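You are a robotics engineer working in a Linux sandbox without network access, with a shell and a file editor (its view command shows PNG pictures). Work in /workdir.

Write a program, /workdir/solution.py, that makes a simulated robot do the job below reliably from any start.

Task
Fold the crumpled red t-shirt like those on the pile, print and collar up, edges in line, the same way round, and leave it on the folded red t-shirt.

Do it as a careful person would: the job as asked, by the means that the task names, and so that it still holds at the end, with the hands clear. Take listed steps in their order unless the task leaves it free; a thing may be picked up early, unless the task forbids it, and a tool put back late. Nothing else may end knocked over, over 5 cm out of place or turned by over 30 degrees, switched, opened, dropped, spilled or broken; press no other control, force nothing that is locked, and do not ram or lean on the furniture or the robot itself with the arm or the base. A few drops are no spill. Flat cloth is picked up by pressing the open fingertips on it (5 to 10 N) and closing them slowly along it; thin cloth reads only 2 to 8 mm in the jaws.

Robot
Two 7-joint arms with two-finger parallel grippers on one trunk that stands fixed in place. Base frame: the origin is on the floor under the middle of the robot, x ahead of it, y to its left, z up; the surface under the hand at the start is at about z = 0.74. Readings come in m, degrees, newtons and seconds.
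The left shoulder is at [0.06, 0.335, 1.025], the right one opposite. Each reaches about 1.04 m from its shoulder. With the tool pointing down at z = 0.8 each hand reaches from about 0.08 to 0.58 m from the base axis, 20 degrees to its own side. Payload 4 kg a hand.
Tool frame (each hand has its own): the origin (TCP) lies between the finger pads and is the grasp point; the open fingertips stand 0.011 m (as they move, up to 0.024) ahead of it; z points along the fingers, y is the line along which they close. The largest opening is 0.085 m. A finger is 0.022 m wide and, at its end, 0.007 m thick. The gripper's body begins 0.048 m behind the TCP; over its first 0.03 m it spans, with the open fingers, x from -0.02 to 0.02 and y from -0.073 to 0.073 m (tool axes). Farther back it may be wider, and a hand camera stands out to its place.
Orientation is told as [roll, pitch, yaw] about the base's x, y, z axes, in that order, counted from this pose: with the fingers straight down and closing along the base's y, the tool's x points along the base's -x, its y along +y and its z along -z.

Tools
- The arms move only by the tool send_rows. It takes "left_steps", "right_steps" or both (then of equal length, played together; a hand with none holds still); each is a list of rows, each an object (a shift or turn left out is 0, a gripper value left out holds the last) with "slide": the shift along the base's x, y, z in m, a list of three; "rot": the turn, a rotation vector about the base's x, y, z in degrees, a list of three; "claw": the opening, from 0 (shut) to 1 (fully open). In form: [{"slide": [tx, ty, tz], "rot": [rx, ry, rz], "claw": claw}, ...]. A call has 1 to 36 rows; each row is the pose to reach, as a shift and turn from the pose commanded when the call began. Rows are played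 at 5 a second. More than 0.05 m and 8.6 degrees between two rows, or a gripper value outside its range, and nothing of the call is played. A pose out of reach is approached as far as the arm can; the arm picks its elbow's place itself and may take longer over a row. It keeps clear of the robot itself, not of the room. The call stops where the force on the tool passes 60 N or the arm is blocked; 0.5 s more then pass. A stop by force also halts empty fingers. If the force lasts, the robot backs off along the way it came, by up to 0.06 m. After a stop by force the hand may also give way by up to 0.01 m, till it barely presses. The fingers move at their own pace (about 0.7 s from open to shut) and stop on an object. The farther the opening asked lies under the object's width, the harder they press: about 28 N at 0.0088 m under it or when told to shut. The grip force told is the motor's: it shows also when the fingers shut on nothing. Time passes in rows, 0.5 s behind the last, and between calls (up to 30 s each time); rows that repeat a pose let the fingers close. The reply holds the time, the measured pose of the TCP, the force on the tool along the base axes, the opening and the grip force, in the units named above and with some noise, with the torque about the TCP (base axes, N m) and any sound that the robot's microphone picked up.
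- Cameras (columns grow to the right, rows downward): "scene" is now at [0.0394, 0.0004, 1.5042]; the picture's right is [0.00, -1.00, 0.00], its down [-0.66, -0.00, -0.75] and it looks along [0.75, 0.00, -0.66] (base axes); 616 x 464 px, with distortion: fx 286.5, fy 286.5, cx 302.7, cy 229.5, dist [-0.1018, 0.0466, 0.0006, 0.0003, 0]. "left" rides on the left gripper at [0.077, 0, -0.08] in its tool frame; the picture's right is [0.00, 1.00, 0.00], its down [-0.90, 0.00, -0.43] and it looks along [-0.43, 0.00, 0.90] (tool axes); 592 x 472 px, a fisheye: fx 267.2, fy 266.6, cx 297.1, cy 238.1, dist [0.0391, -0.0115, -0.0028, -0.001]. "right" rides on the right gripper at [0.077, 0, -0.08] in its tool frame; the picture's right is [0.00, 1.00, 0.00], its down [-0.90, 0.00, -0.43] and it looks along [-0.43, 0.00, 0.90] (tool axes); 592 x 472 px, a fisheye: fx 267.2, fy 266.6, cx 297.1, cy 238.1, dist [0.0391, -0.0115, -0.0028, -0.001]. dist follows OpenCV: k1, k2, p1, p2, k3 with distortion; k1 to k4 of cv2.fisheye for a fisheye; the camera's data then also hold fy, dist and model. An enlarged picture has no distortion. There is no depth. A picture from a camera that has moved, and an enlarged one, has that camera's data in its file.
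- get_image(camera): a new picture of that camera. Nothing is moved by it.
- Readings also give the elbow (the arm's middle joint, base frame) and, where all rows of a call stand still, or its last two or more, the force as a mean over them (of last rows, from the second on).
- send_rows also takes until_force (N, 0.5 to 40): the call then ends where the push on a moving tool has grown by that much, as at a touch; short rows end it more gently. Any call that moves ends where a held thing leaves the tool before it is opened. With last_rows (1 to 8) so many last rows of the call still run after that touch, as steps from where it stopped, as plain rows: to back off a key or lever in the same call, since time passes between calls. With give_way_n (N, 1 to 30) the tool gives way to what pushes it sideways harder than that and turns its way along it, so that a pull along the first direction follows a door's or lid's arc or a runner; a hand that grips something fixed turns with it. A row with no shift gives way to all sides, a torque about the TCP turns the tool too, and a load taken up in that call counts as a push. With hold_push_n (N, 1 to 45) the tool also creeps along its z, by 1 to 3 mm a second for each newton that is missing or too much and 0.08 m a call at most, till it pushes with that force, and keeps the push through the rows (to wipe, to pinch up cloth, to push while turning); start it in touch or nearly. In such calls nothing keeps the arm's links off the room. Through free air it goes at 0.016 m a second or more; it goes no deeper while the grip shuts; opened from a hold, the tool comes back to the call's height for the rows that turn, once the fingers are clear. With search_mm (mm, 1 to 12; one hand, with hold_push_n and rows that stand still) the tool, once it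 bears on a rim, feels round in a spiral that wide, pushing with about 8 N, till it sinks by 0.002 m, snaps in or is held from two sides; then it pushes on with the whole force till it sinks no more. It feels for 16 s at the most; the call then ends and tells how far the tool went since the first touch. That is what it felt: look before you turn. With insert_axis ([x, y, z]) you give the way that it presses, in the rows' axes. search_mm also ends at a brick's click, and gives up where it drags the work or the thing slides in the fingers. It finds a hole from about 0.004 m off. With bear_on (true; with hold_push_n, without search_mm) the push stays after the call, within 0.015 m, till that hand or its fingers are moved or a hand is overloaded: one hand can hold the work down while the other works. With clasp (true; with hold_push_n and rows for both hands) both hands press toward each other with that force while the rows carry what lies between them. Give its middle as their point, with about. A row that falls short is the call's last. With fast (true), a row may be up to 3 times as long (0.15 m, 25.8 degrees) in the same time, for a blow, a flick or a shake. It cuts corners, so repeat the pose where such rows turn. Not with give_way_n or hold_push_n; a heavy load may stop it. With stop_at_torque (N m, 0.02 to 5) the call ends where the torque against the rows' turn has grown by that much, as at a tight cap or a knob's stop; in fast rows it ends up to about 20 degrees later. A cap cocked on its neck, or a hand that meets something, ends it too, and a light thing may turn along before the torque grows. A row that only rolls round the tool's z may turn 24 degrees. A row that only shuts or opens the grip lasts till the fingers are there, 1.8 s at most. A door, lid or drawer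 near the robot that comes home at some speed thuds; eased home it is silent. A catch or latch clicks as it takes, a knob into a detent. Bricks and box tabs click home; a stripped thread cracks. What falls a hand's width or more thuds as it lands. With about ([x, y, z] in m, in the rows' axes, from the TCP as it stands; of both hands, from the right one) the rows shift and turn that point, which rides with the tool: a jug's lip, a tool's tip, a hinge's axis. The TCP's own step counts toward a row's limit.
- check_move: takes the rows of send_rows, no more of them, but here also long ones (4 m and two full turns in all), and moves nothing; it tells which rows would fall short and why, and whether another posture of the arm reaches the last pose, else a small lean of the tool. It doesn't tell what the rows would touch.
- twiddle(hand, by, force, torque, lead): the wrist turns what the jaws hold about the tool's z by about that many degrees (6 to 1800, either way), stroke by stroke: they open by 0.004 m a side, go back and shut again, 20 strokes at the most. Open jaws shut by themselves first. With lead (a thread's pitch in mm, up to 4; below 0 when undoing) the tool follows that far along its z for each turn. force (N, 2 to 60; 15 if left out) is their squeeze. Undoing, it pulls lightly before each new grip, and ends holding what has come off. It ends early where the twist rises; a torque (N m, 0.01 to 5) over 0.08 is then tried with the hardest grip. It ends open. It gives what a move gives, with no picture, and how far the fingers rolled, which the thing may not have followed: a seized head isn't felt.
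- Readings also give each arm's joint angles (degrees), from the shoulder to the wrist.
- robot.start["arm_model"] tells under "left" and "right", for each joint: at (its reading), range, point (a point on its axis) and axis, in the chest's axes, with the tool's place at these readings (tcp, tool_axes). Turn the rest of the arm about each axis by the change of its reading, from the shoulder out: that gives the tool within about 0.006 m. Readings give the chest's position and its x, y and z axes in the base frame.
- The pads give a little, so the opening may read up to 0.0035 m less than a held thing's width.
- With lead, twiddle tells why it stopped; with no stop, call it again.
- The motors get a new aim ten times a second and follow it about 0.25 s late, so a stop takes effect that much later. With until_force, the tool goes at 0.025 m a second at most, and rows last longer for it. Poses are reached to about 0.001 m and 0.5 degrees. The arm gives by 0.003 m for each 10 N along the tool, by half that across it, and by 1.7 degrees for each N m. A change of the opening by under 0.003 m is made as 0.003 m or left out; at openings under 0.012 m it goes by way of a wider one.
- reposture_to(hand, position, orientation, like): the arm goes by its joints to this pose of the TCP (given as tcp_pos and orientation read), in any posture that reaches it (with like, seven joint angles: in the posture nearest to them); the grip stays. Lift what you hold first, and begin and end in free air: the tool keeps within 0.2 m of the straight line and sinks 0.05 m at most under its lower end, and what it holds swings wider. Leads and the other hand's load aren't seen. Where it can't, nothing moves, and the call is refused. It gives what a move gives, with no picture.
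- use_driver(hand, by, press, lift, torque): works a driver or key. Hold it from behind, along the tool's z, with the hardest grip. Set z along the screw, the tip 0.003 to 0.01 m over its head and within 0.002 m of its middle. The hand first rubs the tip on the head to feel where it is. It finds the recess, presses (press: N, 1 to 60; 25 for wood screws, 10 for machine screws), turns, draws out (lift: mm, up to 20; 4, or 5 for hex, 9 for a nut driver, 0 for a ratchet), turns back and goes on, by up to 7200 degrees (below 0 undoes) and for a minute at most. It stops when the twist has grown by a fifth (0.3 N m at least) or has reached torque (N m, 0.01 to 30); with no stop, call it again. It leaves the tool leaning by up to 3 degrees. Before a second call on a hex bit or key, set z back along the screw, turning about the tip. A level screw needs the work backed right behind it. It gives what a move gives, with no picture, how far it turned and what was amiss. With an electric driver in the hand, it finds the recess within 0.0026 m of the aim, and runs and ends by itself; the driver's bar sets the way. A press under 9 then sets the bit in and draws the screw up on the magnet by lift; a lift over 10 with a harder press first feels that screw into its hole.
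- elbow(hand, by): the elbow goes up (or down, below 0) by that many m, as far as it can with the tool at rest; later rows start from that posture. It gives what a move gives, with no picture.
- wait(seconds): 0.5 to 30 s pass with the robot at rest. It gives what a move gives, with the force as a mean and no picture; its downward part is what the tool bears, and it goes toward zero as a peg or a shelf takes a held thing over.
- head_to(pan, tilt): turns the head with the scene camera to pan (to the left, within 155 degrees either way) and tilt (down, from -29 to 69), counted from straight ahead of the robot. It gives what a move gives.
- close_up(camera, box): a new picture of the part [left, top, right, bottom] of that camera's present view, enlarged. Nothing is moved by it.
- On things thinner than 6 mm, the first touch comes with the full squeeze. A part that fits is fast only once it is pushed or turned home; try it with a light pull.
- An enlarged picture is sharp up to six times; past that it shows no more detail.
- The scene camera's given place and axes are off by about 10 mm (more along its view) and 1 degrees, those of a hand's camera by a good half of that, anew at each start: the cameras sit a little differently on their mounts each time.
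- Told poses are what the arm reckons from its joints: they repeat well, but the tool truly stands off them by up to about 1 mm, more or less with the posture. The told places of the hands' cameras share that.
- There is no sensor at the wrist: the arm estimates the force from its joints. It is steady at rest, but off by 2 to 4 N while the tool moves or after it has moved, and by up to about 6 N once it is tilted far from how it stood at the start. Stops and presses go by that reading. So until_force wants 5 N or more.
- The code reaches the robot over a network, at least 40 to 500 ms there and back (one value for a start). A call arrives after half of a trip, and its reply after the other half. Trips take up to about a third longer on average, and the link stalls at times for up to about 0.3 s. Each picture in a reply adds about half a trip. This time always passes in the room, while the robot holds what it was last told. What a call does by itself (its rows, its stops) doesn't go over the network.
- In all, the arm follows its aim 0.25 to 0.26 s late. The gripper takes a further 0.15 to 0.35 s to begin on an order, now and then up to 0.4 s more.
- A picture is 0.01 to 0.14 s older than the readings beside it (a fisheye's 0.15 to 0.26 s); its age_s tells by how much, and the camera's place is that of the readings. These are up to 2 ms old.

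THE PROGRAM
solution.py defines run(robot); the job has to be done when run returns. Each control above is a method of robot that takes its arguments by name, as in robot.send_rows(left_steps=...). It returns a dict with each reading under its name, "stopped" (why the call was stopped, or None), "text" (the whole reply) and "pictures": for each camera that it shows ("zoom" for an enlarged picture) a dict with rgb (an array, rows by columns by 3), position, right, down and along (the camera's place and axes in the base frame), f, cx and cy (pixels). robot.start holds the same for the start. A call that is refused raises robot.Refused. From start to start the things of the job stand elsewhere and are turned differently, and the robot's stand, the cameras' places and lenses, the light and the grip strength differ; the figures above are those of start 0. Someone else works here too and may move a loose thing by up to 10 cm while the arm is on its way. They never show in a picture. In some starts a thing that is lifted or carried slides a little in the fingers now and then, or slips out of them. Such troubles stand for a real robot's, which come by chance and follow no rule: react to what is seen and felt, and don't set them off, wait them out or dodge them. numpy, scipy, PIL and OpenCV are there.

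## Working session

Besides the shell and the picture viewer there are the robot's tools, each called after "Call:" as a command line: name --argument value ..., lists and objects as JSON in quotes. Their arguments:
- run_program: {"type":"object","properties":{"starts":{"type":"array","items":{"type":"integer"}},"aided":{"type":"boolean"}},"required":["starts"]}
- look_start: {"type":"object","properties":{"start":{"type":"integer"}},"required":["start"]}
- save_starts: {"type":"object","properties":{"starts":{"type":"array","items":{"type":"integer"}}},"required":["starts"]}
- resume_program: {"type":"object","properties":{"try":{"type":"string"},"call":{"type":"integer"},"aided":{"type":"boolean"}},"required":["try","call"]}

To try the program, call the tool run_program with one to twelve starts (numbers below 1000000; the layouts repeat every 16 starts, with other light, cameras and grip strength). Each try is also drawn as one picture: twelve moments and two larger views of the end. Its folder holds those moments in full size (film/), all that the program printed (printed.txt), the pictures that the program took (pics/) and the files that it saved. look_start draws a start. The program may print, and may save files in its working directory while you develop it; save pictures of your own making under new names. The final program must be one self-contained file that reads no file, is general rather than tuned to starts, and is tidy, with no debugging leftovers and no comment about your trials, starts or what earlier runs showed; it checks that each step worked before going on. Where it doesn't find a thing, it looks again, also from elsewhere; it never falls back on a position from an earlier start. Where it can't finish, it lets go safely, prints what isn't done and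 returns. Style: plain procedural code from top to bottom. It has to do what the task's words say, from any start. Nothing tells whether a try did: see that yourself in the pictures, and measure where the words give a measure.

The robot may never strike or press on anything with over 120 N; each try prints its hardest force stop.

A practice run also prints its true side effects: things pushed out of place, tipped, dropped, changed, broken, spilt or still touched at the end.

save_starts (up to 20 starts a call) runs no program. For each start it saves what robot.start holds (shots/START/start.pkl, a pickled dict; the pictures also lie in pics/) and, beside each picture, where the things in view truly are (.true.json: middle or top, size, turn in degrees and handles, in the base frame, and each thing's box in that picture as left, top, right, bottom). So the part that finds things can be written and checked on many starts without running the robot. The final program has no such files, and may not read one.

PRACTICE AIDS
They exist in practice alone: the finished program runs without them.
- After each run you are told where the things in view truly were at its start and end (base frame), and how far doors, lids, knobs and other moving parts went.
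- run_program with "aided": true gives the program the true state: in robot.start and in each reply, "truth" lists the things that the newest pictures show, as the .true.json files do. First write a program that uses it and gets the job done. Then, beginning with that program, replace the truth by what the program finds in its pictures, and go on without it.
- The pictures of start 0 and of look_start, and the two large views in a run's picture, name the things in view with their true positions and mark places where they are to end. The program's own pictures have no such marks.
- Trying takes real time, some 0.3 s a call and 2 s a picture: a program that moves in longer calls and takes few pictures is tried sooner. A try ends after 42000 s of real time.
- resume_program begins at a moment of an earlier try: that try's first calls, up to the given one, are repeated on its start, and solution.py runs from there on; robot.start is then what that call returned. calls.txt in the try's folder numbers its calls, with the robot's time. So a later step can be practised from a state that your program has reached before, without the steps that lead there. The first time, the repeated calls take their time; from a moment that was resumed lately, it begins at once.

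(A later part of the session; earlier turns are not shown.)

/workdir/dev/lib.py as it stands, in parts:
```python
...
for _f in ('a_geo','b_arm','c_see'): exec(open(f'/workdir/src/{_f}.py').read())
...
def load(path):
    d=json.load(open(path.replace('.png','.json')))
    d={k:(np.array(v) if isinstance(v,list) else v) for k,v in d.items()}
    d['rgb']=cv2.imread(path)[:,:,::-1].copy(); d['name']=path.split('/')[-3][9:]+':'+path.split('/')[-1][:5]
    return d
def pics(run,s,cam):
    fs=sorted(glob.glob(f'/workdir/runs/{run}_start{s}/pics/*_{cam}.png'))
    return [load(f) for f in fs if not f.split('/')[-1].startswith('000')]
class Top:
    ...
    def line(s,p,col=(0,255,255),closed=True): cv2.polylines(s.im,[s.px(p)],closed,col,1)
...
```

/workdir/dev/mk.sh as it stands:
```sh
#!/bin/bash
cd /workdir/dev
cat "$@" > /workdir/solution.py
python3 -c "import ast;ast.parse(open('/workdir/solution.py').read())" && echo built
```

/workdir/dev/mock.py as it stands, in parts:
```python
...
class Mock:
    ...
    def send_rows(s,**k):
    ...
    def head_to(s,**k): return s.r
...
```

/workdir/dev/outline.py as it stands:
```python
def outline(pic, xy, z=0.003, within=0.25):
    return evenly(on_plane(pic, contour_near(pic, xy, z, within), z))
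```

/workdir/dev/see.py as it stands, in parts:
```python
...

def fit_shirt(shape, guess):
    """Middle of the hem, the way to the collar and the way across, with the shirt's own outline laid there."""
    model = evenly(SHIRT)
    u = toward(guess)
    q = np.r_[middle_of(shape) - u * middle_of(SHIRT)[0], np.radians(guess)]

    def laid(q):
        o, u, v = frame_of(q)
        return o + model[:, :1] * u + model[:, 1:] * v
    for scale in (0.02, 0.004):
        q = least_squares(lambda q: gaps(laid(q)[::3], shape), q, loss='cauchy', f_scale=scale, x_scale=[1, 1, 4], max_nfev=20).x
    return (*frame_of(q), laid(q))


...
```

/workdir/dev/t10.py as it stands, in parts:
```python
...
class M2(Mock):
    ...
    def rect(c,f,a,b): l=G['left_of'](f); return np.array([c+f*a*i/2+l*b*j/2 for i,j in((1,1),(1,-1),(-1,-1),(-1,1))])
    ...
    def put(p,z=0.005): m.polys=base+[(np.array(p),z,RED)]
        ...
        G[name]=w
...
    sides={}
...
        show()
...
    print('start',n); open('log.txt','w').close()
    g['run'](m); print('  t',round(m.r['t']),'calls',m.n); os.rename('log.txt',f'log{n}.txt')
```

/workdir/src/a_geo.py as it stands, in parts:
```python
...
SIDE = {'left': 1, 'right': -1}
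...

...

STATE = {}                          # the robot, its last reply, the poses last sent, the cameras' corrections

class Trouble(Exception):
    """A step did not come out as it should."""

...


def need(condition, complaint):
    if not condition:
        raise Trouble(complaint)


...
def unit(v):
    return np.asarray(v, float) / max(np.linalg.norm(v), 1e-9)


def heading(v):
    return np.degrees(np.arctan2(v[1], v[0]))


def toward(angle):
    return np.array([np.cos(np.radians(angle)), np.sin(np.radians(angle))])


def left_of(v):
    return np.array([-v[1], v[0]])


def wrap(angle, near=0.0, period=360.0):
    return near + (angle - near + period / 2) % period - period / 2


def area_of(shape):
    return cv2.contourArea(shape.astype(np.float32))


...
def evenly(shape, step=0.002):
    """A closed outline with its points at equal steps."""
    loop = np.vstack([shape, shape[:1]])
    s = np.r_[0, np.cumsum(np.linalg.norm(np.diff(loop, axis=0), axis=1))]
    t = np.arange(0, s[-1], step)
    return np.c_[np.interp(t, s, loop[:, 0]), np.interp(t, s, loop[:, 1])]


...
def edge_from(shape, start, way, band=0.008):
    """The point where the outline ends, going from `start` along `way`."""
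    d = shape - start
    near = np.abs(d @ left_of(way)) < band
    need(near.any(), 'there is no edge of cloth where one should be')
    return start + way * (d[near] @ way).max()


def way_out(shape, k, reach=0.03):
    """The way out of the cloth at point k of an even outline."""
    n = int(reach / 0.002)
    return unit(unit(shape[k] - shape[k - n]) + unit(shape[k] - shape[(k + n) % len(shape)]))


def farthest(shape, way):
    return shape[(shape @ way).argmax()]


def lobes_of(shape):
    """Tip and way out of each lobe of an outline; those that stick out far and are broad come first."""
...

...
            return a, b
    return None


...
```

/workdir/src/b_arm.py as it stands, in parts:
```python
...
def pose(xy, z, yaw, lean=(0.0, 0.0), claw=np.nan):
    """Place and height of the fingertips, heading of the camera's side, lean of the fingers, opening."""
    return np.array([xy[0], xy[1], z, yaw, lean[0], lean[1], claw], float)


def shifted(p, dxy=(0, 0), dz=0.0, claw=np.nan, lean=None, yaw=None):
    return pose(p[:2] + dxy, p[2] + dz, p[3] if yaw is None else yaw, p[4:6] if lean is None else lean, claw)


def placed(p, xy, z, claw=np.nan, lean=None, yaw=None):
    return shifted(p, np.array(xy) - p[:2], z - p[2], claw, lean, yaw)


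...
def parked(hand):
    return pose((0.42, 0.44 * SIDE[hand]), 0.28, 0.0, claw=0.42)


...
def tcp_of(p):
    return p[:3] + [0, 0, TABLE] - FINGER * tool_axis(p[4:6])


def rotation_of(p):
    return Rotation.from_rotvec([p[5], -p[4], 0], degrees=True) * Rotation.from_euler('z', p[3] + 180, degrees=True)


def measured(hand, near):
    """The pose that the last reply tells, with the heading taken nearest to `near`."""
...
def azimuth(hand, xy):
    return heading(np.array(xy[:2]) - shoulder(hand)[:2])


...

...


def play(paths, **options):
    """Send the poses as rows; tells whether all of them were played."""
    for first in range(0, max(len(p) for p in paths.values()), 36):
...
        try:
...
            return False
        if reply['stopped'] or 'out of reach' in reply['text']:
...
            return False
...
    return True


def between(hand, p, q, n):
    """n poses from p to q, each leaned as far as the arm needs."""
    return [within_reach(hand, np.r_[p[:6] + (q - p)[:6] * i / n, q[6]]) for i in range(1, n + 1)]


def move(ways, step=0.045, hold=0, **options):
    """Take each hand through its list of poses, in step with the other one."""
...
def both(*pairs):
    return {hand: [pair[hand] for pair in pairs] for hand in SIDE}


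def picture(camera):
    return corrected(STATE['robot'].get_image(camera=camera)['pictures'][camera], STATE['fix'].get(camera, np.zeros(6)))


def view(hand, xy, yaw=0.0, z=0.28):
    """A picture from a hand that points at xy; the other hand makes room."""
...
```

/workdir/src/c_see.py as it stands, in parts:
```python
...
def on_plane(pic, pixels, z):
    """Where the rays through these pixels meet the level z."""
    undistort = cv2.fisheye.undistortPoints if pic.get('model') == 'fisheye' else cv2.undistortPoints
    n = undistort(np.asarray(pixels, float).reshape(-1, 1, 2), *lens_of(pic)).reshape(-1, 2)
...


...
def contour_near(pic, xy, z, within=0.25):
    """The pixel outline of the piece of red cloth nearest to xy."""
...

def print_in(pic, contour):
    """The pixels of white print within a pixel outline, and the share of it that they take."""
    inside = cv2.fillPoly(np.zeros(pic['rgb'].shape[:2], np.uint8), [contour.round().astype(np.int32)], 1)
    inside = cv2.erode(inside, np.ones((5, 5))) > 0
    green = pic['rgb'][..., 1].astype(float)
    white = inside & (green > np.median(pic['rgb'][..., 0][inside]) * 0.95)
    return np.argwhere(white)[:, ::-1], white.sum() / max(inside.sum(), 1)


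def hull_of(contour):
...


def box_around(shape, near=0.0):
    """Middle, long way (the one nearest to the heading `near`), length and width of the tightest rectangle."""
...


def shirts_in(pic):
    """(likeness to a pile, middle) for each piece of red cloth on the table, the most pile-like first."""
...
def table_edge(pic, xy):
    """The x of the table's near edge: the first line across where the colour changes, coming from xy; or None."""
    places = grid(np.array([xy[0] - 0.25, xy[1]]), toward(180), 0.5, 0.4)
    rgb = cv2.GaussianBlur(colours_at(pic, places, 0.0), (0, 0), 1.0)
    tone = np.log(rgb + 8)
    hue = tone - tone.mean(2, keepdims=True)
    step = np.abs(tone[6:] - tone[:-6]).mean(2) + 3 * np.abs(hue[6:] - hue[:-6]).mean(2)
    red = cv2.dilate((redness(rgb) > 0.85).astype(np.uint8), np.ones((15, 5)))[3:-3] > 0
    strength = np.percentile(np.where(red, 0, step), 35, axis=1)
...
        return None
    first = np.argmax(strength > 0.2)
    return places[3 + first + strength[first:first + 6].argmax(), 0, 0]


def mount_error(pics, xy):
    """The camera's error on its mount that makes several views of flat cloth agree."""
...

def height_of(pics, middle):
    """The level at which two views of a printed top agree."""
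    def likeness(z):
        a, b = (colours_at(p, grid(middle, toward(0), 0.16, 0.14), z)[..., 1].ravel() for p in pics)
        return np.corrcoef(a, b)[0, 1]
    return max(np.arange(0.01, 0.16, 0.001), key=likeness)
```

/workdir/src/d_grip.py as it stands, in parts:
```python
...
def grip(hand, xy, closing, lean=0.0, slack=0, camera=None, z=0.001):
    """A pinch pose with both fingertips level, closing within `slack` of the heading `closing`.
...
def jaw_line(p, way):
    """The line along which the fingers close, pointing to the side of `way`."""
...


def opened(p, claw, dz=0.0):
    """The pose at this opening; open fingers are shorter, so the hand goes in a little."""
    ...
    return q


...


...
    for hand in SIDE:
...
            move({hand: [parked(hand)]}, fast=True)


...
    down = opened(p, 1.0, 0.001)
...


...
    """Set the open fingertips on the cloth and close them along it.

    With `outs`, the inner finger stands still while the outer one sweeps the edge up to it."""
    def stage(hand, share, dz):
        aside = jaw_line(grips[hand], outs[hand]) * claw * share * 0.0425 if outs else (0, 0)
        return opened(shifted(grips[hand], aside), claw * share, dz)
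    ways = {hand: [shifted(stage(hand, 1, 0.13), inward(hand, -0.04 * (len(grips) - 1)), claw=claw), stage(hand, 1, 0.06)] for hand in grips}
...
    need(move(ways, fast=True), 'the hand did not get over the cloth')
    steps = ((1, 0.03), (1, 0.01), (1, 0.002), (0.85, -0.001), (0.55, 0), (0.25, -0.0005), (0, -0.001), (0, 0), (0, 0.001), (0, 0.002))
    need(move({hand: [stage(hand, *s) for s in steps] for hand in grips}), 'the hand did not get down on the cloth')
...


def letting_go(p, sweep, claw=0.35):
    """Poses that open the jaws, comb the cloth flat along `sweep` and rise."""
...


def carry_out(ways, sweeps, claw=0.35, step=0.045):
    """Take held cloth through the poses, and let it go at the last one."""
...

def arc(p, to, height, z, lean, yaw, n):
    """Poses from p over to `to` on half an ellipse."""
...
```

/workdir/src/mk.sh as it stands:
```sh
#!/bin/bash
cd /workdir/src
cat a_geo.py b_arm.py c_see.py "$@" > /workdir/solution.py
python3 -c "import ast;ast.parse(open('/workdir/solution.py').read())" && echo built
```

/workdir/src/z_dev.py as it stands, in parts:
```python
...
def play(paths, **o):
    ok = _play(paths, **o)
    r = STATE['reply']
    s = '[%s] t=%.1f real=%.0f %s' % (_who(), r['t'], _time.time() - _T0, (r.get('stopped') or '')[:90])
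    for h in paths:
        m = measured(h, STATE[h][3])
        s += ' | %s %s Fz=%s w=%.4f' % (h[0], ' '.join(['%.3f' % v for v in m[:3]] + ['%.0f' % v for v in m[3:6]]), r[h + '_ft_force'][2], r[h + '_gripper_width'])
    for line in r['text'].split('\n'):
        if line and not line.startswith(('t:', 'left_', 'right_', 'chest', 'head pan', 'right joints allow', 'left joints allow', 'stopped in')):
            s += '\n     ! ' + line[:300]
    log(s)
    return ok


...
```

View /tmp/m.png

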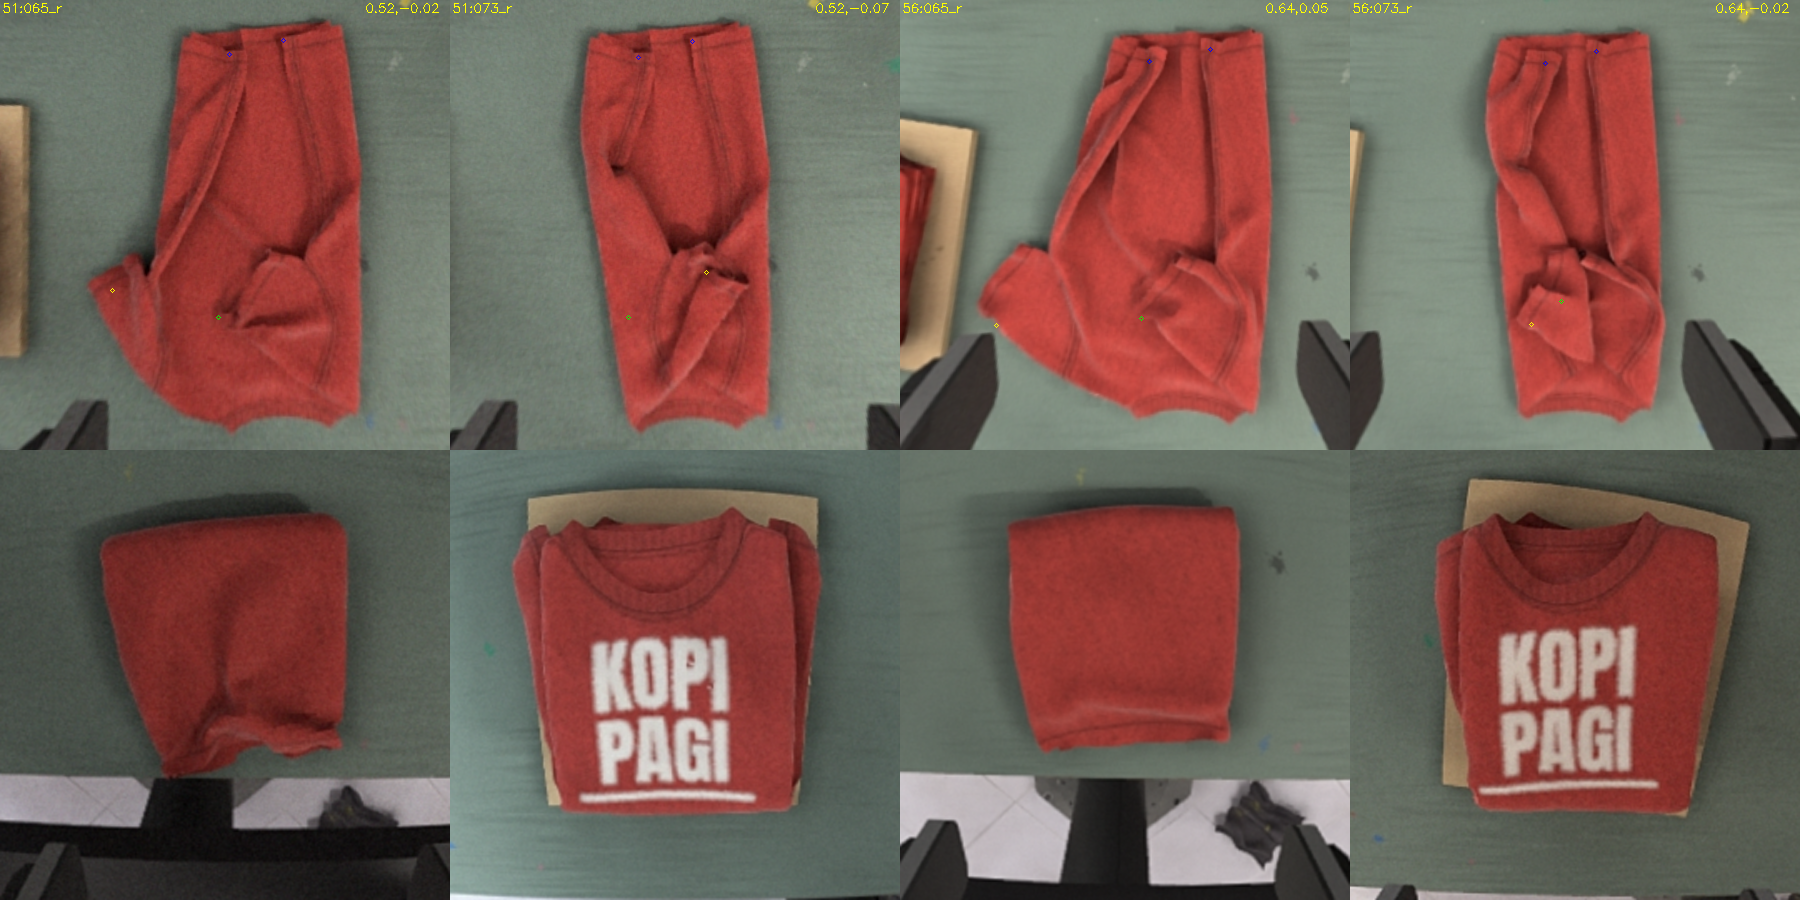

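```bash
cd /workdir/src && cp -r ../src /tmp/src_old && python3 - <<'E'
s=open('a_geo.py').read()
a=s.index("# Outline of the shirt lying flat"); b=s.index("STATE = {}")
s=s[:a]+'''LENGTH = 0.44                       # of the flat shirt, from the points of the collar to the hem

'''+s[b:]
s+='''def collar_of(shape):
    """The two points of a collar that faces the robot (the left one first), or None."""
    corners = np.sort(cv2.convexHull(shape.astype(np.float32), returnPoints=False)[:, 0])
    for i, j in zip(corners, np.roll(corners, -1)):
        a, b = sorted((shape[i], shape[j]), key=lambda p: -p[1])
        inward = -left_of(unit(a - b))
        depth = ((np.roll(shape, -i, 0)[:(j - i) % len(shape) + 1] - a) @ inward).max()
        if 0.08 < np.linalg.norm(a - b) < 0.13 and inward[0] > 0.9 and 0.01 < depth < 0.04 and min(a[0], b[0]) < shape[:, 0].min() + 0.01:
            return a, b
    return None


def frame_of(shape):
    """The middle of the collar, the way from the hem to it, and the way across to the robot's left."""
    points = collar_of(shape)
    need(points is not None, 'the collar is not to be seen')
    neck = np.mean(points, 0)
    foot = np.mean([edge_from(shape, neck + (0.36, 0), toward(a)) for a in (90, -90)], 0)
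    return neck, unit(neck - foot), -left_of(unit(neck - foot))


'''
open('a_geo.py','w').write(s)
s=open('c_see.py').read()
a=s.index("def fit_shirt"); b=s.index("def height_of")
s=s[:a]+s[b:]
a=s.index("def outline("); b=s.index("def print_in")
open('/workdir/dev/outline.py','w').write(s[a:b])
s=s[:a]+s[b:]
open('c_see.py','w').write(s)
s=open('b_arm.py').read()
a=s.index("def play("); b=s.index("def between")
s=s[:a]+'''def row_to(begin, p):
    row = {'slide': (tcp_of(p) - tcp_of(begin)).tolist(), 'rot': (rotation_of(p) * rotation_of(begin).inv()).as_rotvec(degrees=True).tolist()}
    return row if np.isnan(p[6]) else dict(row, claw=float(np.clip(p[6], 0, 1)))


def play(paths, **options):
    """Send the poses as rows; tells whether all of them were played."""
    for first in range(0, max(len(p) for p in paths.values()), 36):
        part = {hand: path[first:first + 36] for hand, path in paths.items()}
        rows = {hand + '_steps': [row_to(STATE[hand], p) for p in path] for hand, path in part.items()}
        try:
            reply = STATE['reply'] = STATE['robot'].send_rows(**rows, **options)
        except STATE['robot'].Refused:
            return False
        if reply['stopped'] or 'out of reach' in reply['text']:
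            STATE.update({hand: measured(hand, STATE[hand][3]) for hand in part})
            return False
        STATE.update({hand: shifted(path[-1]) for hand, path in part.items()})
    return True


'''+s[b:]
open('b_arm.py','w').write(s)
s=open('d_grip.py').read()
s=s.replace('''def holds(hand):
    return STATE['reply'][hand + '_gripper_width'] > 0.0008


def pinch(grips, claw, outs=None):''','''def holds(hand, least=0.0008):
    return least < STATE['reply'][hand + '_gripper_width'] < 0.018


def make_room(hands):
    for hand in SIDE:
        if hand not in hands and np.linalg.norm((STATE[hand] - parked(hand))[:3]) > 0.05:
            move({hand: [parked(hand)]}, fast=True)


def slide(hand, xy, to, closing, closing_after):
    """Press the open fingertips on the cloth and slide it over the table."""
    p, q = grip(hand, xy, closing, z=0.0), grip(hand, to, closing_after, z=0.0)
    q[3] = wrap(q[3], p[3], 180)
    make_room([hand])
    need(move({hand: [opened(p, 1.0, 0.13), opened(p, 1.0, 0.06)]}, fast=True), 'the hand did not get over the cloth')
    down = opened(p, 1.0, 0.001)
    slid = move({hand: [opened(p, 1.0, 0.02), opened(p, 1.0, 0.006), down]}) and \\
        move({hand: [down] * 3 + [opened(q, 1.0, 0.001)]}, 0.025, hold_push_n=7)
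    move({hand: [shifted(STATE[hand], dz=0.08)]}, hold=1)
    STATE[hand] = measured(hand, STATE[hand][3])
    need(slid, 'the cloth did not slide the whole way')


def pinch(grips, claw, outs=None, least=0.0008):''')
s=s.replace('''    for hand in SIDE:
        if hand not in grips and np.linalg.norm((STATE[hand] - parked(hand))[:3]) > 0.05:
            move({hand: [parked(hand)]}, fast=True)
    need(move(ways''','''    make_room(grips)
    need(move(ways''')
s=s.replace("need(all(holds(hand) for hand in grips), 'the fingers missed the cloth')",'''if not all(holds(hand, least) for hand in grips):
        move({hand: letting_go(STATE[hand], outs[hand] * 0.02 if outs else (0, 0), claw) for hand in grips})
        raise Missed('the fingers missed the cloth')''')
open('d_grip.py','w').write(s)
s=open('a_geo.py').read()
s=s.replace('''def need(condition''','''class Missed(Trouble):
    """The fingers caught no cloth; it still lies where it lay."""


def need(condition''')
open('a_geo.py','w').write(s)
t=open('../dev/lib.py').read()
t=t.replace("def load(path)","exec(open('/workdir/dev/outline.py').read())\ndef load(path)")
open('../dev/lib.py','w').write(t)
E
cat > e_job.py <<'E'
# ---------------------------------------------------------------- finding things

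V = dict(lift=0.46, span=0.447, far=0.27, room=0.22, fwd=0.07, collarbite=0.014, tipbite=0.017, hemhalf=0.078, slhalf=0.086,
         cuffbite=0.02, cuffz=0.014, cuffz2=0.024, cuffcomb=0.02, cufflean=0, cuffat=0.55, front=0.207, hemz=0.028)


def note(*a):
    pass


def find_shirts():
    """Rough places of the pile and of the loose shirt, from the head's camera."""
    move({hand: [parked(hand)] for hand in SIDE}, fast=True)
    for pan, tilt in ((0, 48), (30, 48), (-30, 48), (0, 32), (0, 62)):
        STATE['robot'].head_to(pan=pan, tilt=tilt)
        found = shirts_in(picture('scene'))
        if len(found) > 1 and 'pile' in STATE:
            found.sort(key=lambda f: np.linalg.norm(f[1] - STATE['pile']))
        if len(found) > 1 and found[0][0] > 0.95:
            STATE['pile'], STATE['shirt'] = found[0][1], found[1][1]
            return
    raise Trouble('the pile and the loose shirt are not both to be seen')


def look(z=0.005):
    """The loose shirt's outline and the share of print within it, seen from over its middle."""
    for _ in range(4):
        aim = STATE['shirt']
        pic = view('right', aim + (0.02, 0))
        try:
            contour = contour_near(pic, aim, z)
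        except Trouble:
            find_shirts()
            continue
        shape = evenly(on_plane(pic, contour, z))
        STATE['shirt'] = (shape.min(0) + shape.max(0)) / 2
        if np.all(np.abs(STATE['shirt'] - aim) < 0.27 - np.minimum(np.ptp(shape, axis=0) / 2, 0.235)):
            return shape, print_in(pic, contour)[1]
    raise Trouble('the shirt is not to be seen whole')


def calibrate(hand):
    """Find how a hand's camera sits on its mount, from three views of the shirt."""
    STATE['fix'].pop(hand, None)
    views = (((0, 0), -80 * SIDE[hand]), ((0.02, -0.08 * SIDE[hand]), 0), ((0.02, 0.08 * SIDE[hand]), 0))
    STATE['fix'][hand] = mount_error([view(hand, STATE['shirt'] + d, yaw) for d, yaw in views], STATE['shirt'])
    note('fix', hand, STATE['fix'][hand] * 1000)


def choose_place():
    """Where the collar is to lie while the shirt is folded: on the table, in reach, and clear of the pile."""
    for aside in (0.0, 0.1, 0.2):
        xy = STATE['shirt'] + (-0.03, aside)
        edge = table_edge(view('right', xy), xy + (0.06, 0.15))
        if edge is not None:
            STATE['place'] = np.array([max(edge + 0.03, 0.27), min(STATE['pile'][1] - 0.425, max(0, STATE['shirt'][1] + 0.2))])
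            note('edge', edge, 'place', STATE['place'])
            return
    raise Trouble("the table's edge is not to be seen")


def pile_outline(z):
    """A picture of the pile from above and its pixel outline."""
    for _ in range(3):
        pic = view('left', STATE['pile'] - (0.04, 0))
        hull = hull_of(contour_near(pic, STATE['pile'], z))
        aim, STATE['pile'] = STATE['pile'], box_around(on_plane(pic, hull, z))[0]
        if np.linalg.norm(STATE['pile'] - aim) < 0.03:
            break
    return pic, hull


def measure_pile():
    """Middle, way to the collar, length, width and height of the pile."""
    pic, hull = pile_outline(0.05)
    height = height_of([pic, view('left', STATE['pile'] - (0.03, 0.15))], STATE['pile'])
    middle, way, length, width = box_around(on_plane(pic, hull, height - 0.006))
    if length < width:
        way, length, width = left_of(way), width, length
    print_at = on_plane(pic, print_in(pic, hull)[0], height).mean(0)
    note('pile', middle, heading(way), length, width, height, (middle - print_at) @ way)
    return middle, way * np.sign((middle - print_at) @ way), length, width, height


# ---------------------------------------------------------------- from the heap to lying flat

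def tip_grip(hand, tip, out, deeper):
    return grip(hand, tip - out * (V['tipbite'] + deeper), heading(out) + 90, slack=20)


def trail(hand, side, yaw):
    """Let the shirt hang from one hand and lay it down in a line, the held end to that side."""
    way = toward(100 * side)
    end = STATE['place'] + (max(0.11, 0.45 - STATE['place'][0]), 0.21 * side - 0.02)
    STATE['shirt'] = end - way * 0.22
    p = STATE[hand]
    need(move({hand: [placed(p, p[:2], max(p[2], 0.18)), pose(end - way * 0.38, V['lift'], (p[3] + 2 * yaw) / 3)]}, hold=1), 'the shirt slipped')
    carry_out({hand: [pose(end - way * 0.38, 0.39, yaw), pose(end - way * 0.17, 0.13, yaw), pose(end, 0.008, yaw)]}, {hand: way * 0.015})


def draw_out(tip, out, deeper):
    """Lift the shirt by one tip and trail it to the left, so that the tip farthest from it comes to lie on the right."""
    hand = 'right' if tip[1] < 0.1 else 'left'
    g = tip_grip(hand, tip, out, deeper)
    pinch({hand: g}, 0.5, least=0.0016)
    trail(hand, 1, wrap(g[3] + wrap(100 - heading(out)), 20 if hand == 'right' else -20))


def spread(shape, deeper):
    """Hang the shirt between its two ends and lay it down, doubling back at the last so that the collar falls outward."""
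    k = (shape @ toward(-103)).argmax()
    a, b = farthest(shape, toward(100)), shape[k]
    note('tips', a, b, np.linalg.norm(a - b))
    pinch({'left': tip_grip('left', a, unit(a - b), deeper), 'right': tip_grip('right', b, unit(unit(b - a) + way_out(shape, k)), deeper)}, 0.45, least=0.0016)
    x, y = STATE['place'] + (V['room'], 0)
    STATE['shirt'] = np.array([x + 0.12, y])
    yaws = {hand: wrap(90, STATE[hand][3], 180) for hand in SIDE}

    def at(dx, z, lean=0.0):
        return {hand: pose((x + dx, y + s * (V['span'] / 2 - deeper)), z, yaws[hand], inward(hand, lean)) for hand, s in SIDE.items()}
    need(move(both({hand: shifted(STATE[hand], dz=0.15) for hand in SIDE}, at(0.08, 0.39, 15), at(V['far'], 0.37, 8)), hold=2), 'the shirt slipped')
    lay = [at(V['far'] - 0.04, 0.28, 8), at(0.08, 0.14, 5), at(0, 0.115), at(0, 0.11), at(V['fwd'] * 0.6, 0.055), at(V['fwd'], 0.008)]
    carry_out(both(*lay), {hand: inward(hand, -0.025) for hand in SIDE})


def pull_open(shape, deeper):
    """Slide the collar toward the robot, which opens the pleat behind it; where room is short, the hem goes away first."""
    points = collar_of(shape)
    need(points is not None, 'the collar is not to be seen')
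    neck = np.mean(points, 0)
    hem = edge_from(shape, neck, toward(0))
    note('collar', *points, hem)
    short = STATE['place'][0] + LENGTH - hem[0]
    if short > 0.005 and neck[0] < STATE['place'][0] + 0.08:
        slide('right', hem - (0.03, 0), hem + (short + 0.01, 0), 90, 90)
        STATE['shirt'] = STATE['shirt'] + (short + 0.04, 0)
    else:
        bite = np.array([V['collarbite'] + deeper, 0])
        slide('right', neck + bite, STATE['place'] + bite, heading(points[0] - points[1]), 90)
        STATE['shirt'] = STATE['place'] + (LENGTH / 2, 0)


def lies_flat(shape):
    """Whether body and sleeves all have their full size."""
    if np.ptp(shape[:, 0]) < LENGTH - 0.025:
        return False
    neck, up, across = frame_of(shape)
    lengths = [(neck - edge_from(shape, neck + across * a, -up)) @ up for a in (0.125, 0, -0.125)]
    widths = [(edge_from(shape, neck - up * d, across) - edge_from(shape, neck - up * d, -across)) @ across for d in (0.25, 0.32, 0.39)]
    sleeves = [((shape - neck) @ (s * across)).max() for s in (1, -1)]
    note('flat', neck, heading(up), np.array(lengths), np.array(widths), np.array(sleeves), 'area', area_of(shape))
    return min(lengths) > LENGTH - 0.045 and lengths[1] > LENGTH - 0.025 and min(widths) > 0.275 and min(sleeves) > 0.195


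def put_down():
    """Lay down whatever the hands still hold, and let go; tells whether the shirt was left drawn out in a line."""
    high = [hand for hand in SIDE if holds(hand) and STATE[hand][2] > 0.05]
    for hand in SIDE:
        if hand not in high and STATE[hand][2] < 0.09:
            move({hand: letting_go(STATE[hand], (0, 0))})
    try:
        if len(high) == 1:
            make_room(high)
            trail(high[0], SIDE[high[0]], STATE[high[0]][3])
        elif high:
            shift = STATE['place'] + (0.2, 0) - (STATE['left'][:2] + STATE['right'][:2]) / 2
            ways = {hand: [placed(p, p[:2] + shift + (dx, 0), z) for dx, z in ((0.1, max(p[2], 0.3)), (-0.1, 0.01))] for hand, p in ((h, STATE[h]) for h in SIDE)}
            carry_out(ways, dict.fromkeys(SIDE, (0, 0)))
    except Trouble:
        move({hand: letting_go(STATE[hand], (0, 0)) for hand in high})
        return False
    return len(high) == 1


def lay_flat():
    """Bring the shirt to lie flat and print down, with its collar toward the robot."""
    drawn, draws, pulls, misses = False, 0, 0, 0
    for _ in range(22):
        shape, printed = look(0.008)
        wide = np.ptp(shape[:, 1]) > 0.4
        deeper = 0.006 * (misses % 3)
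        try:
            if wide and printed < 0.01 and collar_of(shape) and pulls < 4:
                if lies_flat(shape):
                    return
                if 'right' not in STATE['fix']:
                    calibrate('right')
                    shape = look()[0]
                pulls += 1
                pull_open(shape, deeper)
            elif wide and drawn:
                spread(shape, deeper)
                drawn, pulls = False, 0
            else:
                lobes = lobes_of(shape)
                way = toward((-100, -45, -135)[(draws - 1) % 3])
                draw_out(*(max(lobes, key=lambda lobe: lobe[0] @ way) if draws else lobes[0]), deeper)
                drawn, draws = True, draws + 1
            misses = 0
        except Missed:
            misses += 1
        except Trouble as trouble:
            print('trying again:', trouble)
            drawn = put_down()
    raise Trouble('the shirt would not lie flat')


# ---------------------------------------------------------------- folding

def flip(hand, edge, out, bite, neck, side, half, z, comb, lean=0.0):
    """Pinch an edge and lay it over the line that runs `half` beside the collar's middle."""
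    g = grip(hand, edge - out * bite, heading(out), slack=15, camera=0)
    out = jaw_line(g, out)
    pinch({hand: g}, (bite + 0.008) / 0.085, {hand: out})
    to = g[:2] - 2 * side * ((g[:2] - neck) @ side - half)
    after = out - 2 * side * (out @ side)
    way = arc(g, to, 0.3 * np.linalg.norm(to - g[:2]) + 0.01, z, -after * lean, g[3] + wrap(heading(-after) - heading(out)), 6)
    carry_out({hand: way}, {hand: after * comb}, 0.3)


def cuff_of(shape, neck, up, side):
    """A point on the cuff, and the way out of it."""
    tip = farthest(shape, side)
    corner = farthest(shape[(shape - tip) @ side > -0.055], -up)
    out = unit(side - up * 0.5)
    if np.linalg.norm(tip - corner) > 0.03:
        out = unit(out + toward(wrap(heading(tip - corner) + 90, heading(out), 180)))
    return edge_from(shape, tip + (corner - tip) * V['cuffat'], out, 0.01), out


def fold_sides():
    """Fold in the corners of the hem, then the sleeves; gives the outline of the strip."""
    shape = look()[0]
    neck, up, across = frame_of(shape)
    for part, hand in (('hem', 'right'), ('hem', 'left'), ('sleeve', 'right'), ('sleeve', 'left')):
        side = SIDE[hand] * across
        for attempt in range(4):
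            corner = edge_from(shape, edge_from(shape, neck + side * 0.05, -up) + up * 0.03, side)
            if (corner - neck) @ side < 0.105 if part == 'hem' else (farthest(shape, side) - neck) @ side < 0.115:
                break
            need(attempt < 3, 'a side of the shirt does not stay folded')
            try:
                if part == 'hem':
                    flip(hand, corner, side, 0.018 + 0.005 * attempt, neck, side, V['hemhalf'], 0.008, 0.025)
                else:
                    flip(hand, *cuff_of(shape, neck, up, side), V['cuffbite'] + 0.005 * attempt, neck, side, V['slhalf'],
                         V['cuffz'] if hand == 'right' else V['cuffz2'], V['cuffcomb'], V['cufflean'])
            except Missed:
                pass
            shape = look()[0]
            neck = np.mean(collar_of(shape) or [neck], 0)
    return shape


def fold_hem(shape):
    """Lay the hem over to the collar; gives the outline of the packet."""
    neck, up, across = frame_of(shape)
    note('strip', neck, heading(up), np.array([[(edge_from(shape, neck - up * a, s * across) - neck) @ across for s in (1, -1)] for a in (0.04, 0.1, 0.2, 0.3, 0.39)]))
    for attempt in range(3):
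        bite = 0.02 + 0.005 * attempt
        grips, ways = {}, {}
        for hand, s in SIDE.items():
            side = edge_from(shape, edge_from(shape, neck + s * across * 0.04, -up) + up * 0.025, s * across)
            aside = max((side - neck) @ (s * across) - 0.02, 0.056)
            held = edge_from(shape, neck + s * across * aside, -up) + up * bite
            g = grips[hand] = grip(hand, held, heading(up), lean=22, slack=60, camera=90)
            to = held + up * (2 * ((neck - held) @ up - V['front']) - 0.015)
            ways[hand] = arc(g, to, 0.11, V['hemz'], inward(hand, 28), wrap(heading(across), g[3], 180), 10)
        try:
            pinch(grips, (bite + 0.011) / 0.085, dict.fromkeys(SIDE, -up))
            carry_out(ways, dict.fromkeys(SIDE, up * 0.02))
            STATE['shirt'] = neck - up * 0.11
        except Missed:
            pass
        shape = look(0.012)[0]
        if np.ptp(shape @ up) < 0.26:
            return shape
        neck, up, across = frame_of(shape)
    raise Trouble('the hem does not stay folded')


def deliver(pile, way, height):
    """Lift the packet by its fold and trail it onto the pile, which turns it print up."""
    leans = {'left': 12, 'right': 28}
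    for attempt in range(3):
        middle, up, length, width = box_around(look(0.012)[0], 180)
        note('packet', middle, heading(up), length, width)
        fold = middle - up * (length / 2 - 0.012 - 0.004 * attempt)
        grips = {hand: grip(hand, fold - s * left_of(up) * 0.062, heading(up), leans[hand], 30, 90) for hand, s in SIDE.items()}
        try:
            pinch(grips, 0.55, least=0.003)
            break
        except Missed:
            need(attempt < 2, 'the fingers get no hold on the folded shirt')

    def over(ahead, z):
        return {hand: placed(g, pile + way * (ahead + 0.029 - length / 2) + SIDE[hand] * left_of(way) * 0.062, height + z,
                             yaw=g[3] + wrap(heading(way) - heading(-up))) for hand, g in grips.items()}
    lift = [{hand: shifted(g, up * a, z) for hand, g in grips.items()} for a, z in ((0.01, 0.04), (0.07, 0.14), (0.16, 0.22), (0.17, height + 0.25))]
    need(move(both(*lift, over(0.21, 0.25)), hold=2), 'the shirt slipped')
    carry_out(both(over(0.21, 0.195), over(0.1, 0.11), over(0.02, 0.035), over(0, 0.014)), dict.fromkeys(SIDE, -way * 0.03), 0.4, 0.03)


def faults_on_pile(pile, way, length, width, height):
    """What is amiss with the shirt as it lies on the pile."""
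    pic, hull = pile_outline(height + 0.01)
    shape = on_plane(pic, hull, height + 0.01) - pile
    beyond = [(shape @ w).max() - size / 2 for w, size in ((way, length), (-way, length), (left_of(way), width), (-left_of(way), width))]
    note('final', np.array(beyond), 'print', print_in(pic, hull)[1])
    return ['its edges are not in line with the pile'] * bool(max(beyond) > 0.025) + ['its print is not up'] * bool(print_in(pic, hull)[1] < 0.08)


def run(robot):
    STATE.clear()
    STATE.update(robot=robot, reply=robot.start, fix={})
    for hand, s in SIDE.items():
        STATE[hand] = measured(hand, azimuth(hand, robot.start[hand + '_tcp_pos']) - s * robot.start[hand + '_joint angles'][6])
    faults = []
    for attempt in range(3):
        try:
            find_shirts()
            if 'place' not in STATE:
                choose_place()
            lay_flat()
            calibrate('left')
            calibrate('right')
            fold_hem(fold_sides())
            pile, way, length, width, height = measure_pile()
            deliver(pile, way, height)
            faults = faults_on_pile(pile, way, length, width, height)
            break
        except Trouble as trouble:
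            faults = [str(trouble)]
            put_down()
    move({hand: [parked(hand)] for hand in SIDE}, fast=True)
    print('not done: ' + '; '.join(faults) if faults else 'the shirt lies folded on the pile')
E
python3 - <<'E'
s=open('/workdir/src/c_see.py').read()
s=s.replace('''    need(strength.max() > 0.2, "the table's edge is not in view")
''','''    if strength.max() <= 0.2:
        return None
''').replace("coming from xy.","coming from xy; or None.")
open('/workdir/src/c_see.py','w').write(s)
t=open('/workdir/dev/t10.py').read()
a=t.index("    after('draw_out'"); b=t.index("    print('start',n)")
t=t[:a]+'''    S=G['STATE']
    def drawn(*a):
        e=S['shirt']+tw(100)*0.22; put([e+[0,.01],e+[.08,-.15],e+[.12,-.36],e+[.08,-.45],e+[-.04,-.3],e+[-.03,-.1]])
    after('draw_out',drawn)
    after('spread',lambda *a: put(S['place']+[0.21,0]+np.array([[0,0.05],[.11,.24],[.15,.15],[.27,.15],[.28,-.15],[.15,-.15],[.11,-.24],[0,-.05],[.022,-.025],[.022,.025]])))
    half=[(0.44,0.153),(0.187,0.157),(0.186,0.2),(0.109,0.24),(0.051,0.135),(0,0.052),(0.02,0.025)]
    sides={}
    def show(): put(S['place']+np.array(sides[1]+[(a,-b) for a,b in sides[-1][::-1]]),0.003)
    def flat(*a): sides[1]=list(half); sides[-1]=list(half); show()
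    after('pull_open',flat)
    def flipped(hand,*a):
        s=G['SIDE'][hand]
        sides[s]=[(0.44,0.076)]+half[1:] if sides[s][0][1]>0.1 else [(0.44,0.076),(0.02,0.085)]+half[-2:]
        show()
    after('flip',flipped)
    o=G['carry_out']
    def co(ways,*a,o=o,**k):
        o(ways,*a,**k)
        if len(ways)==2 and len(ways['left'])==10: put(rect(S['place']+[0.11,0],tw(0),0.215,0.18),0.012)
    G['carry_out']=co
    after('deliver',lambda *a: put(rect(P,f,0.22,0.18),0.065) or m.polys.append((rect(P-f*0.03,f,0.1,0.09),0.065,(220,220,220))))
'''+t[b:]
open('/workdir/dev/t10.py','w').write(t)
E
cat > v.py <<'E'
VARIANTS = {2: dict(cufflean=30), 3: dict(cufflean=30, cuffz=0.02, cuffz2=0.028), 4: dict(cuffat=0.35), 5: dict(cuffat=0.75), 6: dict(hemhalf=0.072), 7: dict(cuffcomb=0.035), 8: dict(cufflean=40, cuffz=0.022, cuffz2=0.03, cuffcomb=0.015),
            12: dict(cuffz2=0.018), 14: dict(hemz=0.02), 15: dict(hemz=0.036)}
E
./mk.sh d_grip.py e_job.py v.py z_dev.py; cd ../dev; timeout 560 python3 t10.py 0 1 3 5 8 12; grep -E 'NOTE|TROUBLE|Error' /tmp/mk/log0.txt | cut -c1-200
```

```text
built
start 0
the shirt lies folded on the pile
  t 152 calls 61
start 1
the shirt lies folded on the pile
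  t 149 calls 61
start 3
the shirt lies folded on the pile
  t 148 calls 61
start 5
   call 50 after flip J7 right row 24 q=[ -17.   41.  -76.  132. -119.  -23.  169.]
   call 51 after flip J7 right row 0 q=[ -14.   40.  -79.  120. -135.  -38.  164.]
   call 52 after flip J7 right row 4 q=[ -67.   23.  -71.   94. -157.  -79.  173.]
   call 53 after flip J7 right row 0 q=[ -67.   23.  -71.   94. -157.  -79.  173.]
   call 54 after flip J7 right row 0 q=[ -67.   23.  -71.   94. -157.  -79.  173.]
   call 55 deliver J7 right row 0 q=[ -55.   20.  -71.   97. -160.  -77.  161.]
   call 56 deliver J7 right row 3 q=[ -19.   71.  -99.   95. -114.  -75.  173.]
   call 56 deliver SHORT right row 4 by 0.048 at [ 0.503 -0.069  0.895] q=[ -12.   99. -131.  107.  -87. -105.  173.]
   call 57 deliver SHORT right row 0 by 0.042 at [ 0.503 -0.029  0.795] q=[-19.  85. -90. 109. -88. -61. 173.]
   call 57 deliver J7 right row 0 q=[-19.  85. -90. 109. -88. -61. 173.]
   call 58 deliver SHORT right row 0 by 0.038 at [ 0.493 -0.031  0.808] q=[-19.  88. -96. 110. -88. -68. 173.]
   call 58 deliver J7 right row 0 q=[-19.  88. -96. 110. -88. -68. 173.]
   call 59 deliver SHORT right row 6 by 0.035 at [0.532 0.44  0.92 ] q=[ 34.  79. -79.  52. -88. -39. 173.]
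   call 59 deliver J7 right row 0 q=[ 31.  74. -68.  47. -88. -17. 173.]
   call 60 after deliver J7 right row 0 q=[ 32.  77. -96.  60. -94. -71. 165.]
the shirt lies folded on the pile
  t 150 calls 61
start 8
the shirt lies folded on the pile
  t 151 calls 61
start 12
the shirt lies folded on the pile
  t 149 calls 61
NOTE layout 0 None
NOTE edge 0.419 place [0.449, -0.028]
NOTE tips [0.562, 0.175] [0.636, -0.283] 0.464
NOTE fix right [3.946, -3.099, 6.144, 4.721, -4.817, 5.85]
NOTE collar [0.661, 0.023] [0.662, -0.078] [0.935, -0.027]
NOTE flat [0.455, -0.028] 179.768 [0.432, 0.432, 0.433] [0.307, 0.305, 0.303] [0.234, 0.235] area 0.138
NOTE fix left [3.778, -2.917, 4.699, 5.767, -5.56, 7.259]
NOTE fix right [4.047, -3.11, 4.756, 6.298, -4.782, 6.64]
NOTE strip [0.452, -0.028] 179.876 [[0.084, -0.085], [0.083, -0.084], [0.081, -0.081], [0.079, -0.079], [0.077, -0.077]]
NOTE pile [0.666, 0.37] 0.018 0.225 0.184 0.054 0.028
NOTE packet [0.559, -0.028] 179.982 0.216 0.181
NOTE final [-0.001, -0.002, -0.001, -0.001] print 0.24
```

```bash
cd /workdir/dev; cat > t12.py <<'E'
exec(open('/workdir/dev/lib.py').read())
for run,ss in (('020',(48,49,50,51,52,54,55,56,60,62,63)),('017',(32,33,34,35,36,37,38,39)),('018',(46,)),('019',(46,)),('021',(49,))):
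    for s in ss:
        out=[]
        for p in pics(run,s,'right'):
            try: sh=outline(p,p['position'][:2]-[0.05,0],0.006,0.3)
            except Trouble: out.append('?'); continue
            c=collar_of(sh); out.append('-' if c is None else '%.3f'%np.linalg.norm(c[0]-c[1]))
        print(run,s,*out)
E
python3 t12.py
```

```text
020 48 - - 0.100
020 49 - - 0.101
020 50 - - 0.100
020 51 - - 0.104 0.103 0.104 0.105 0.104 0.105 0.108 0.106 0.106 0.114
020 52 - - 0.103
020 54 - - 0.105
020 55 - - 0.100
020 56 - - 0.100 0.098 0.099 - 0.097 0.100 0.101 0.098 - -
020 60 - - 0.101
020 62 - - 0.095
020 63 - - 0.107
017 32 - - 0.103 0.104
017 33 - - 0.105 0.112
017 34 - - 0.127 0.125
017 35 - - -
017 36 - - - -
017 37 - - - -
017 38 - - - -
017 39 - - 0.102
018 46 -
019 46 0.099 0.098
021 49 0.098 0.102 0.101 0.102
```

```bash
cd /workdir/src && sed -i 's/max(edge + 0.03, 0.27)/max(edge + 0.03, 0.31)/' e_job.py && python3 - <<'E'
s=open('z_dev.py').read()
s=s.replace("r[h + '_gripper_width'])\n","r[h + '_gripper_width']) + ' q=' + ','.join('%.0f' % v for v in r[h + '_joint angles'])\n")
open('z_dev.py','w').write(s)
E
./mk.sh d_grip.py e_job.py v.py z_dev.py; cd ../dev; timeout 560 python3 t10.py 1 5 13 15 11| cut -c1-120; grep 'carry_out<fold_hem' /tmp/mk/log{1,5,13}.txt
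```

```text
built
start 1
the shirt lies folded on the pile
  t 149 calls 61
start 5
the shirt lies folded on the pile
  t 150 calls 61
start 13
the shirt lies folded on the pile
  t 150 calls 61
start 15
the shirt lies folded on the pile
  t 149 calls 61
start 11
the shirt lies folded on the pile
  t 151 calls 61
```

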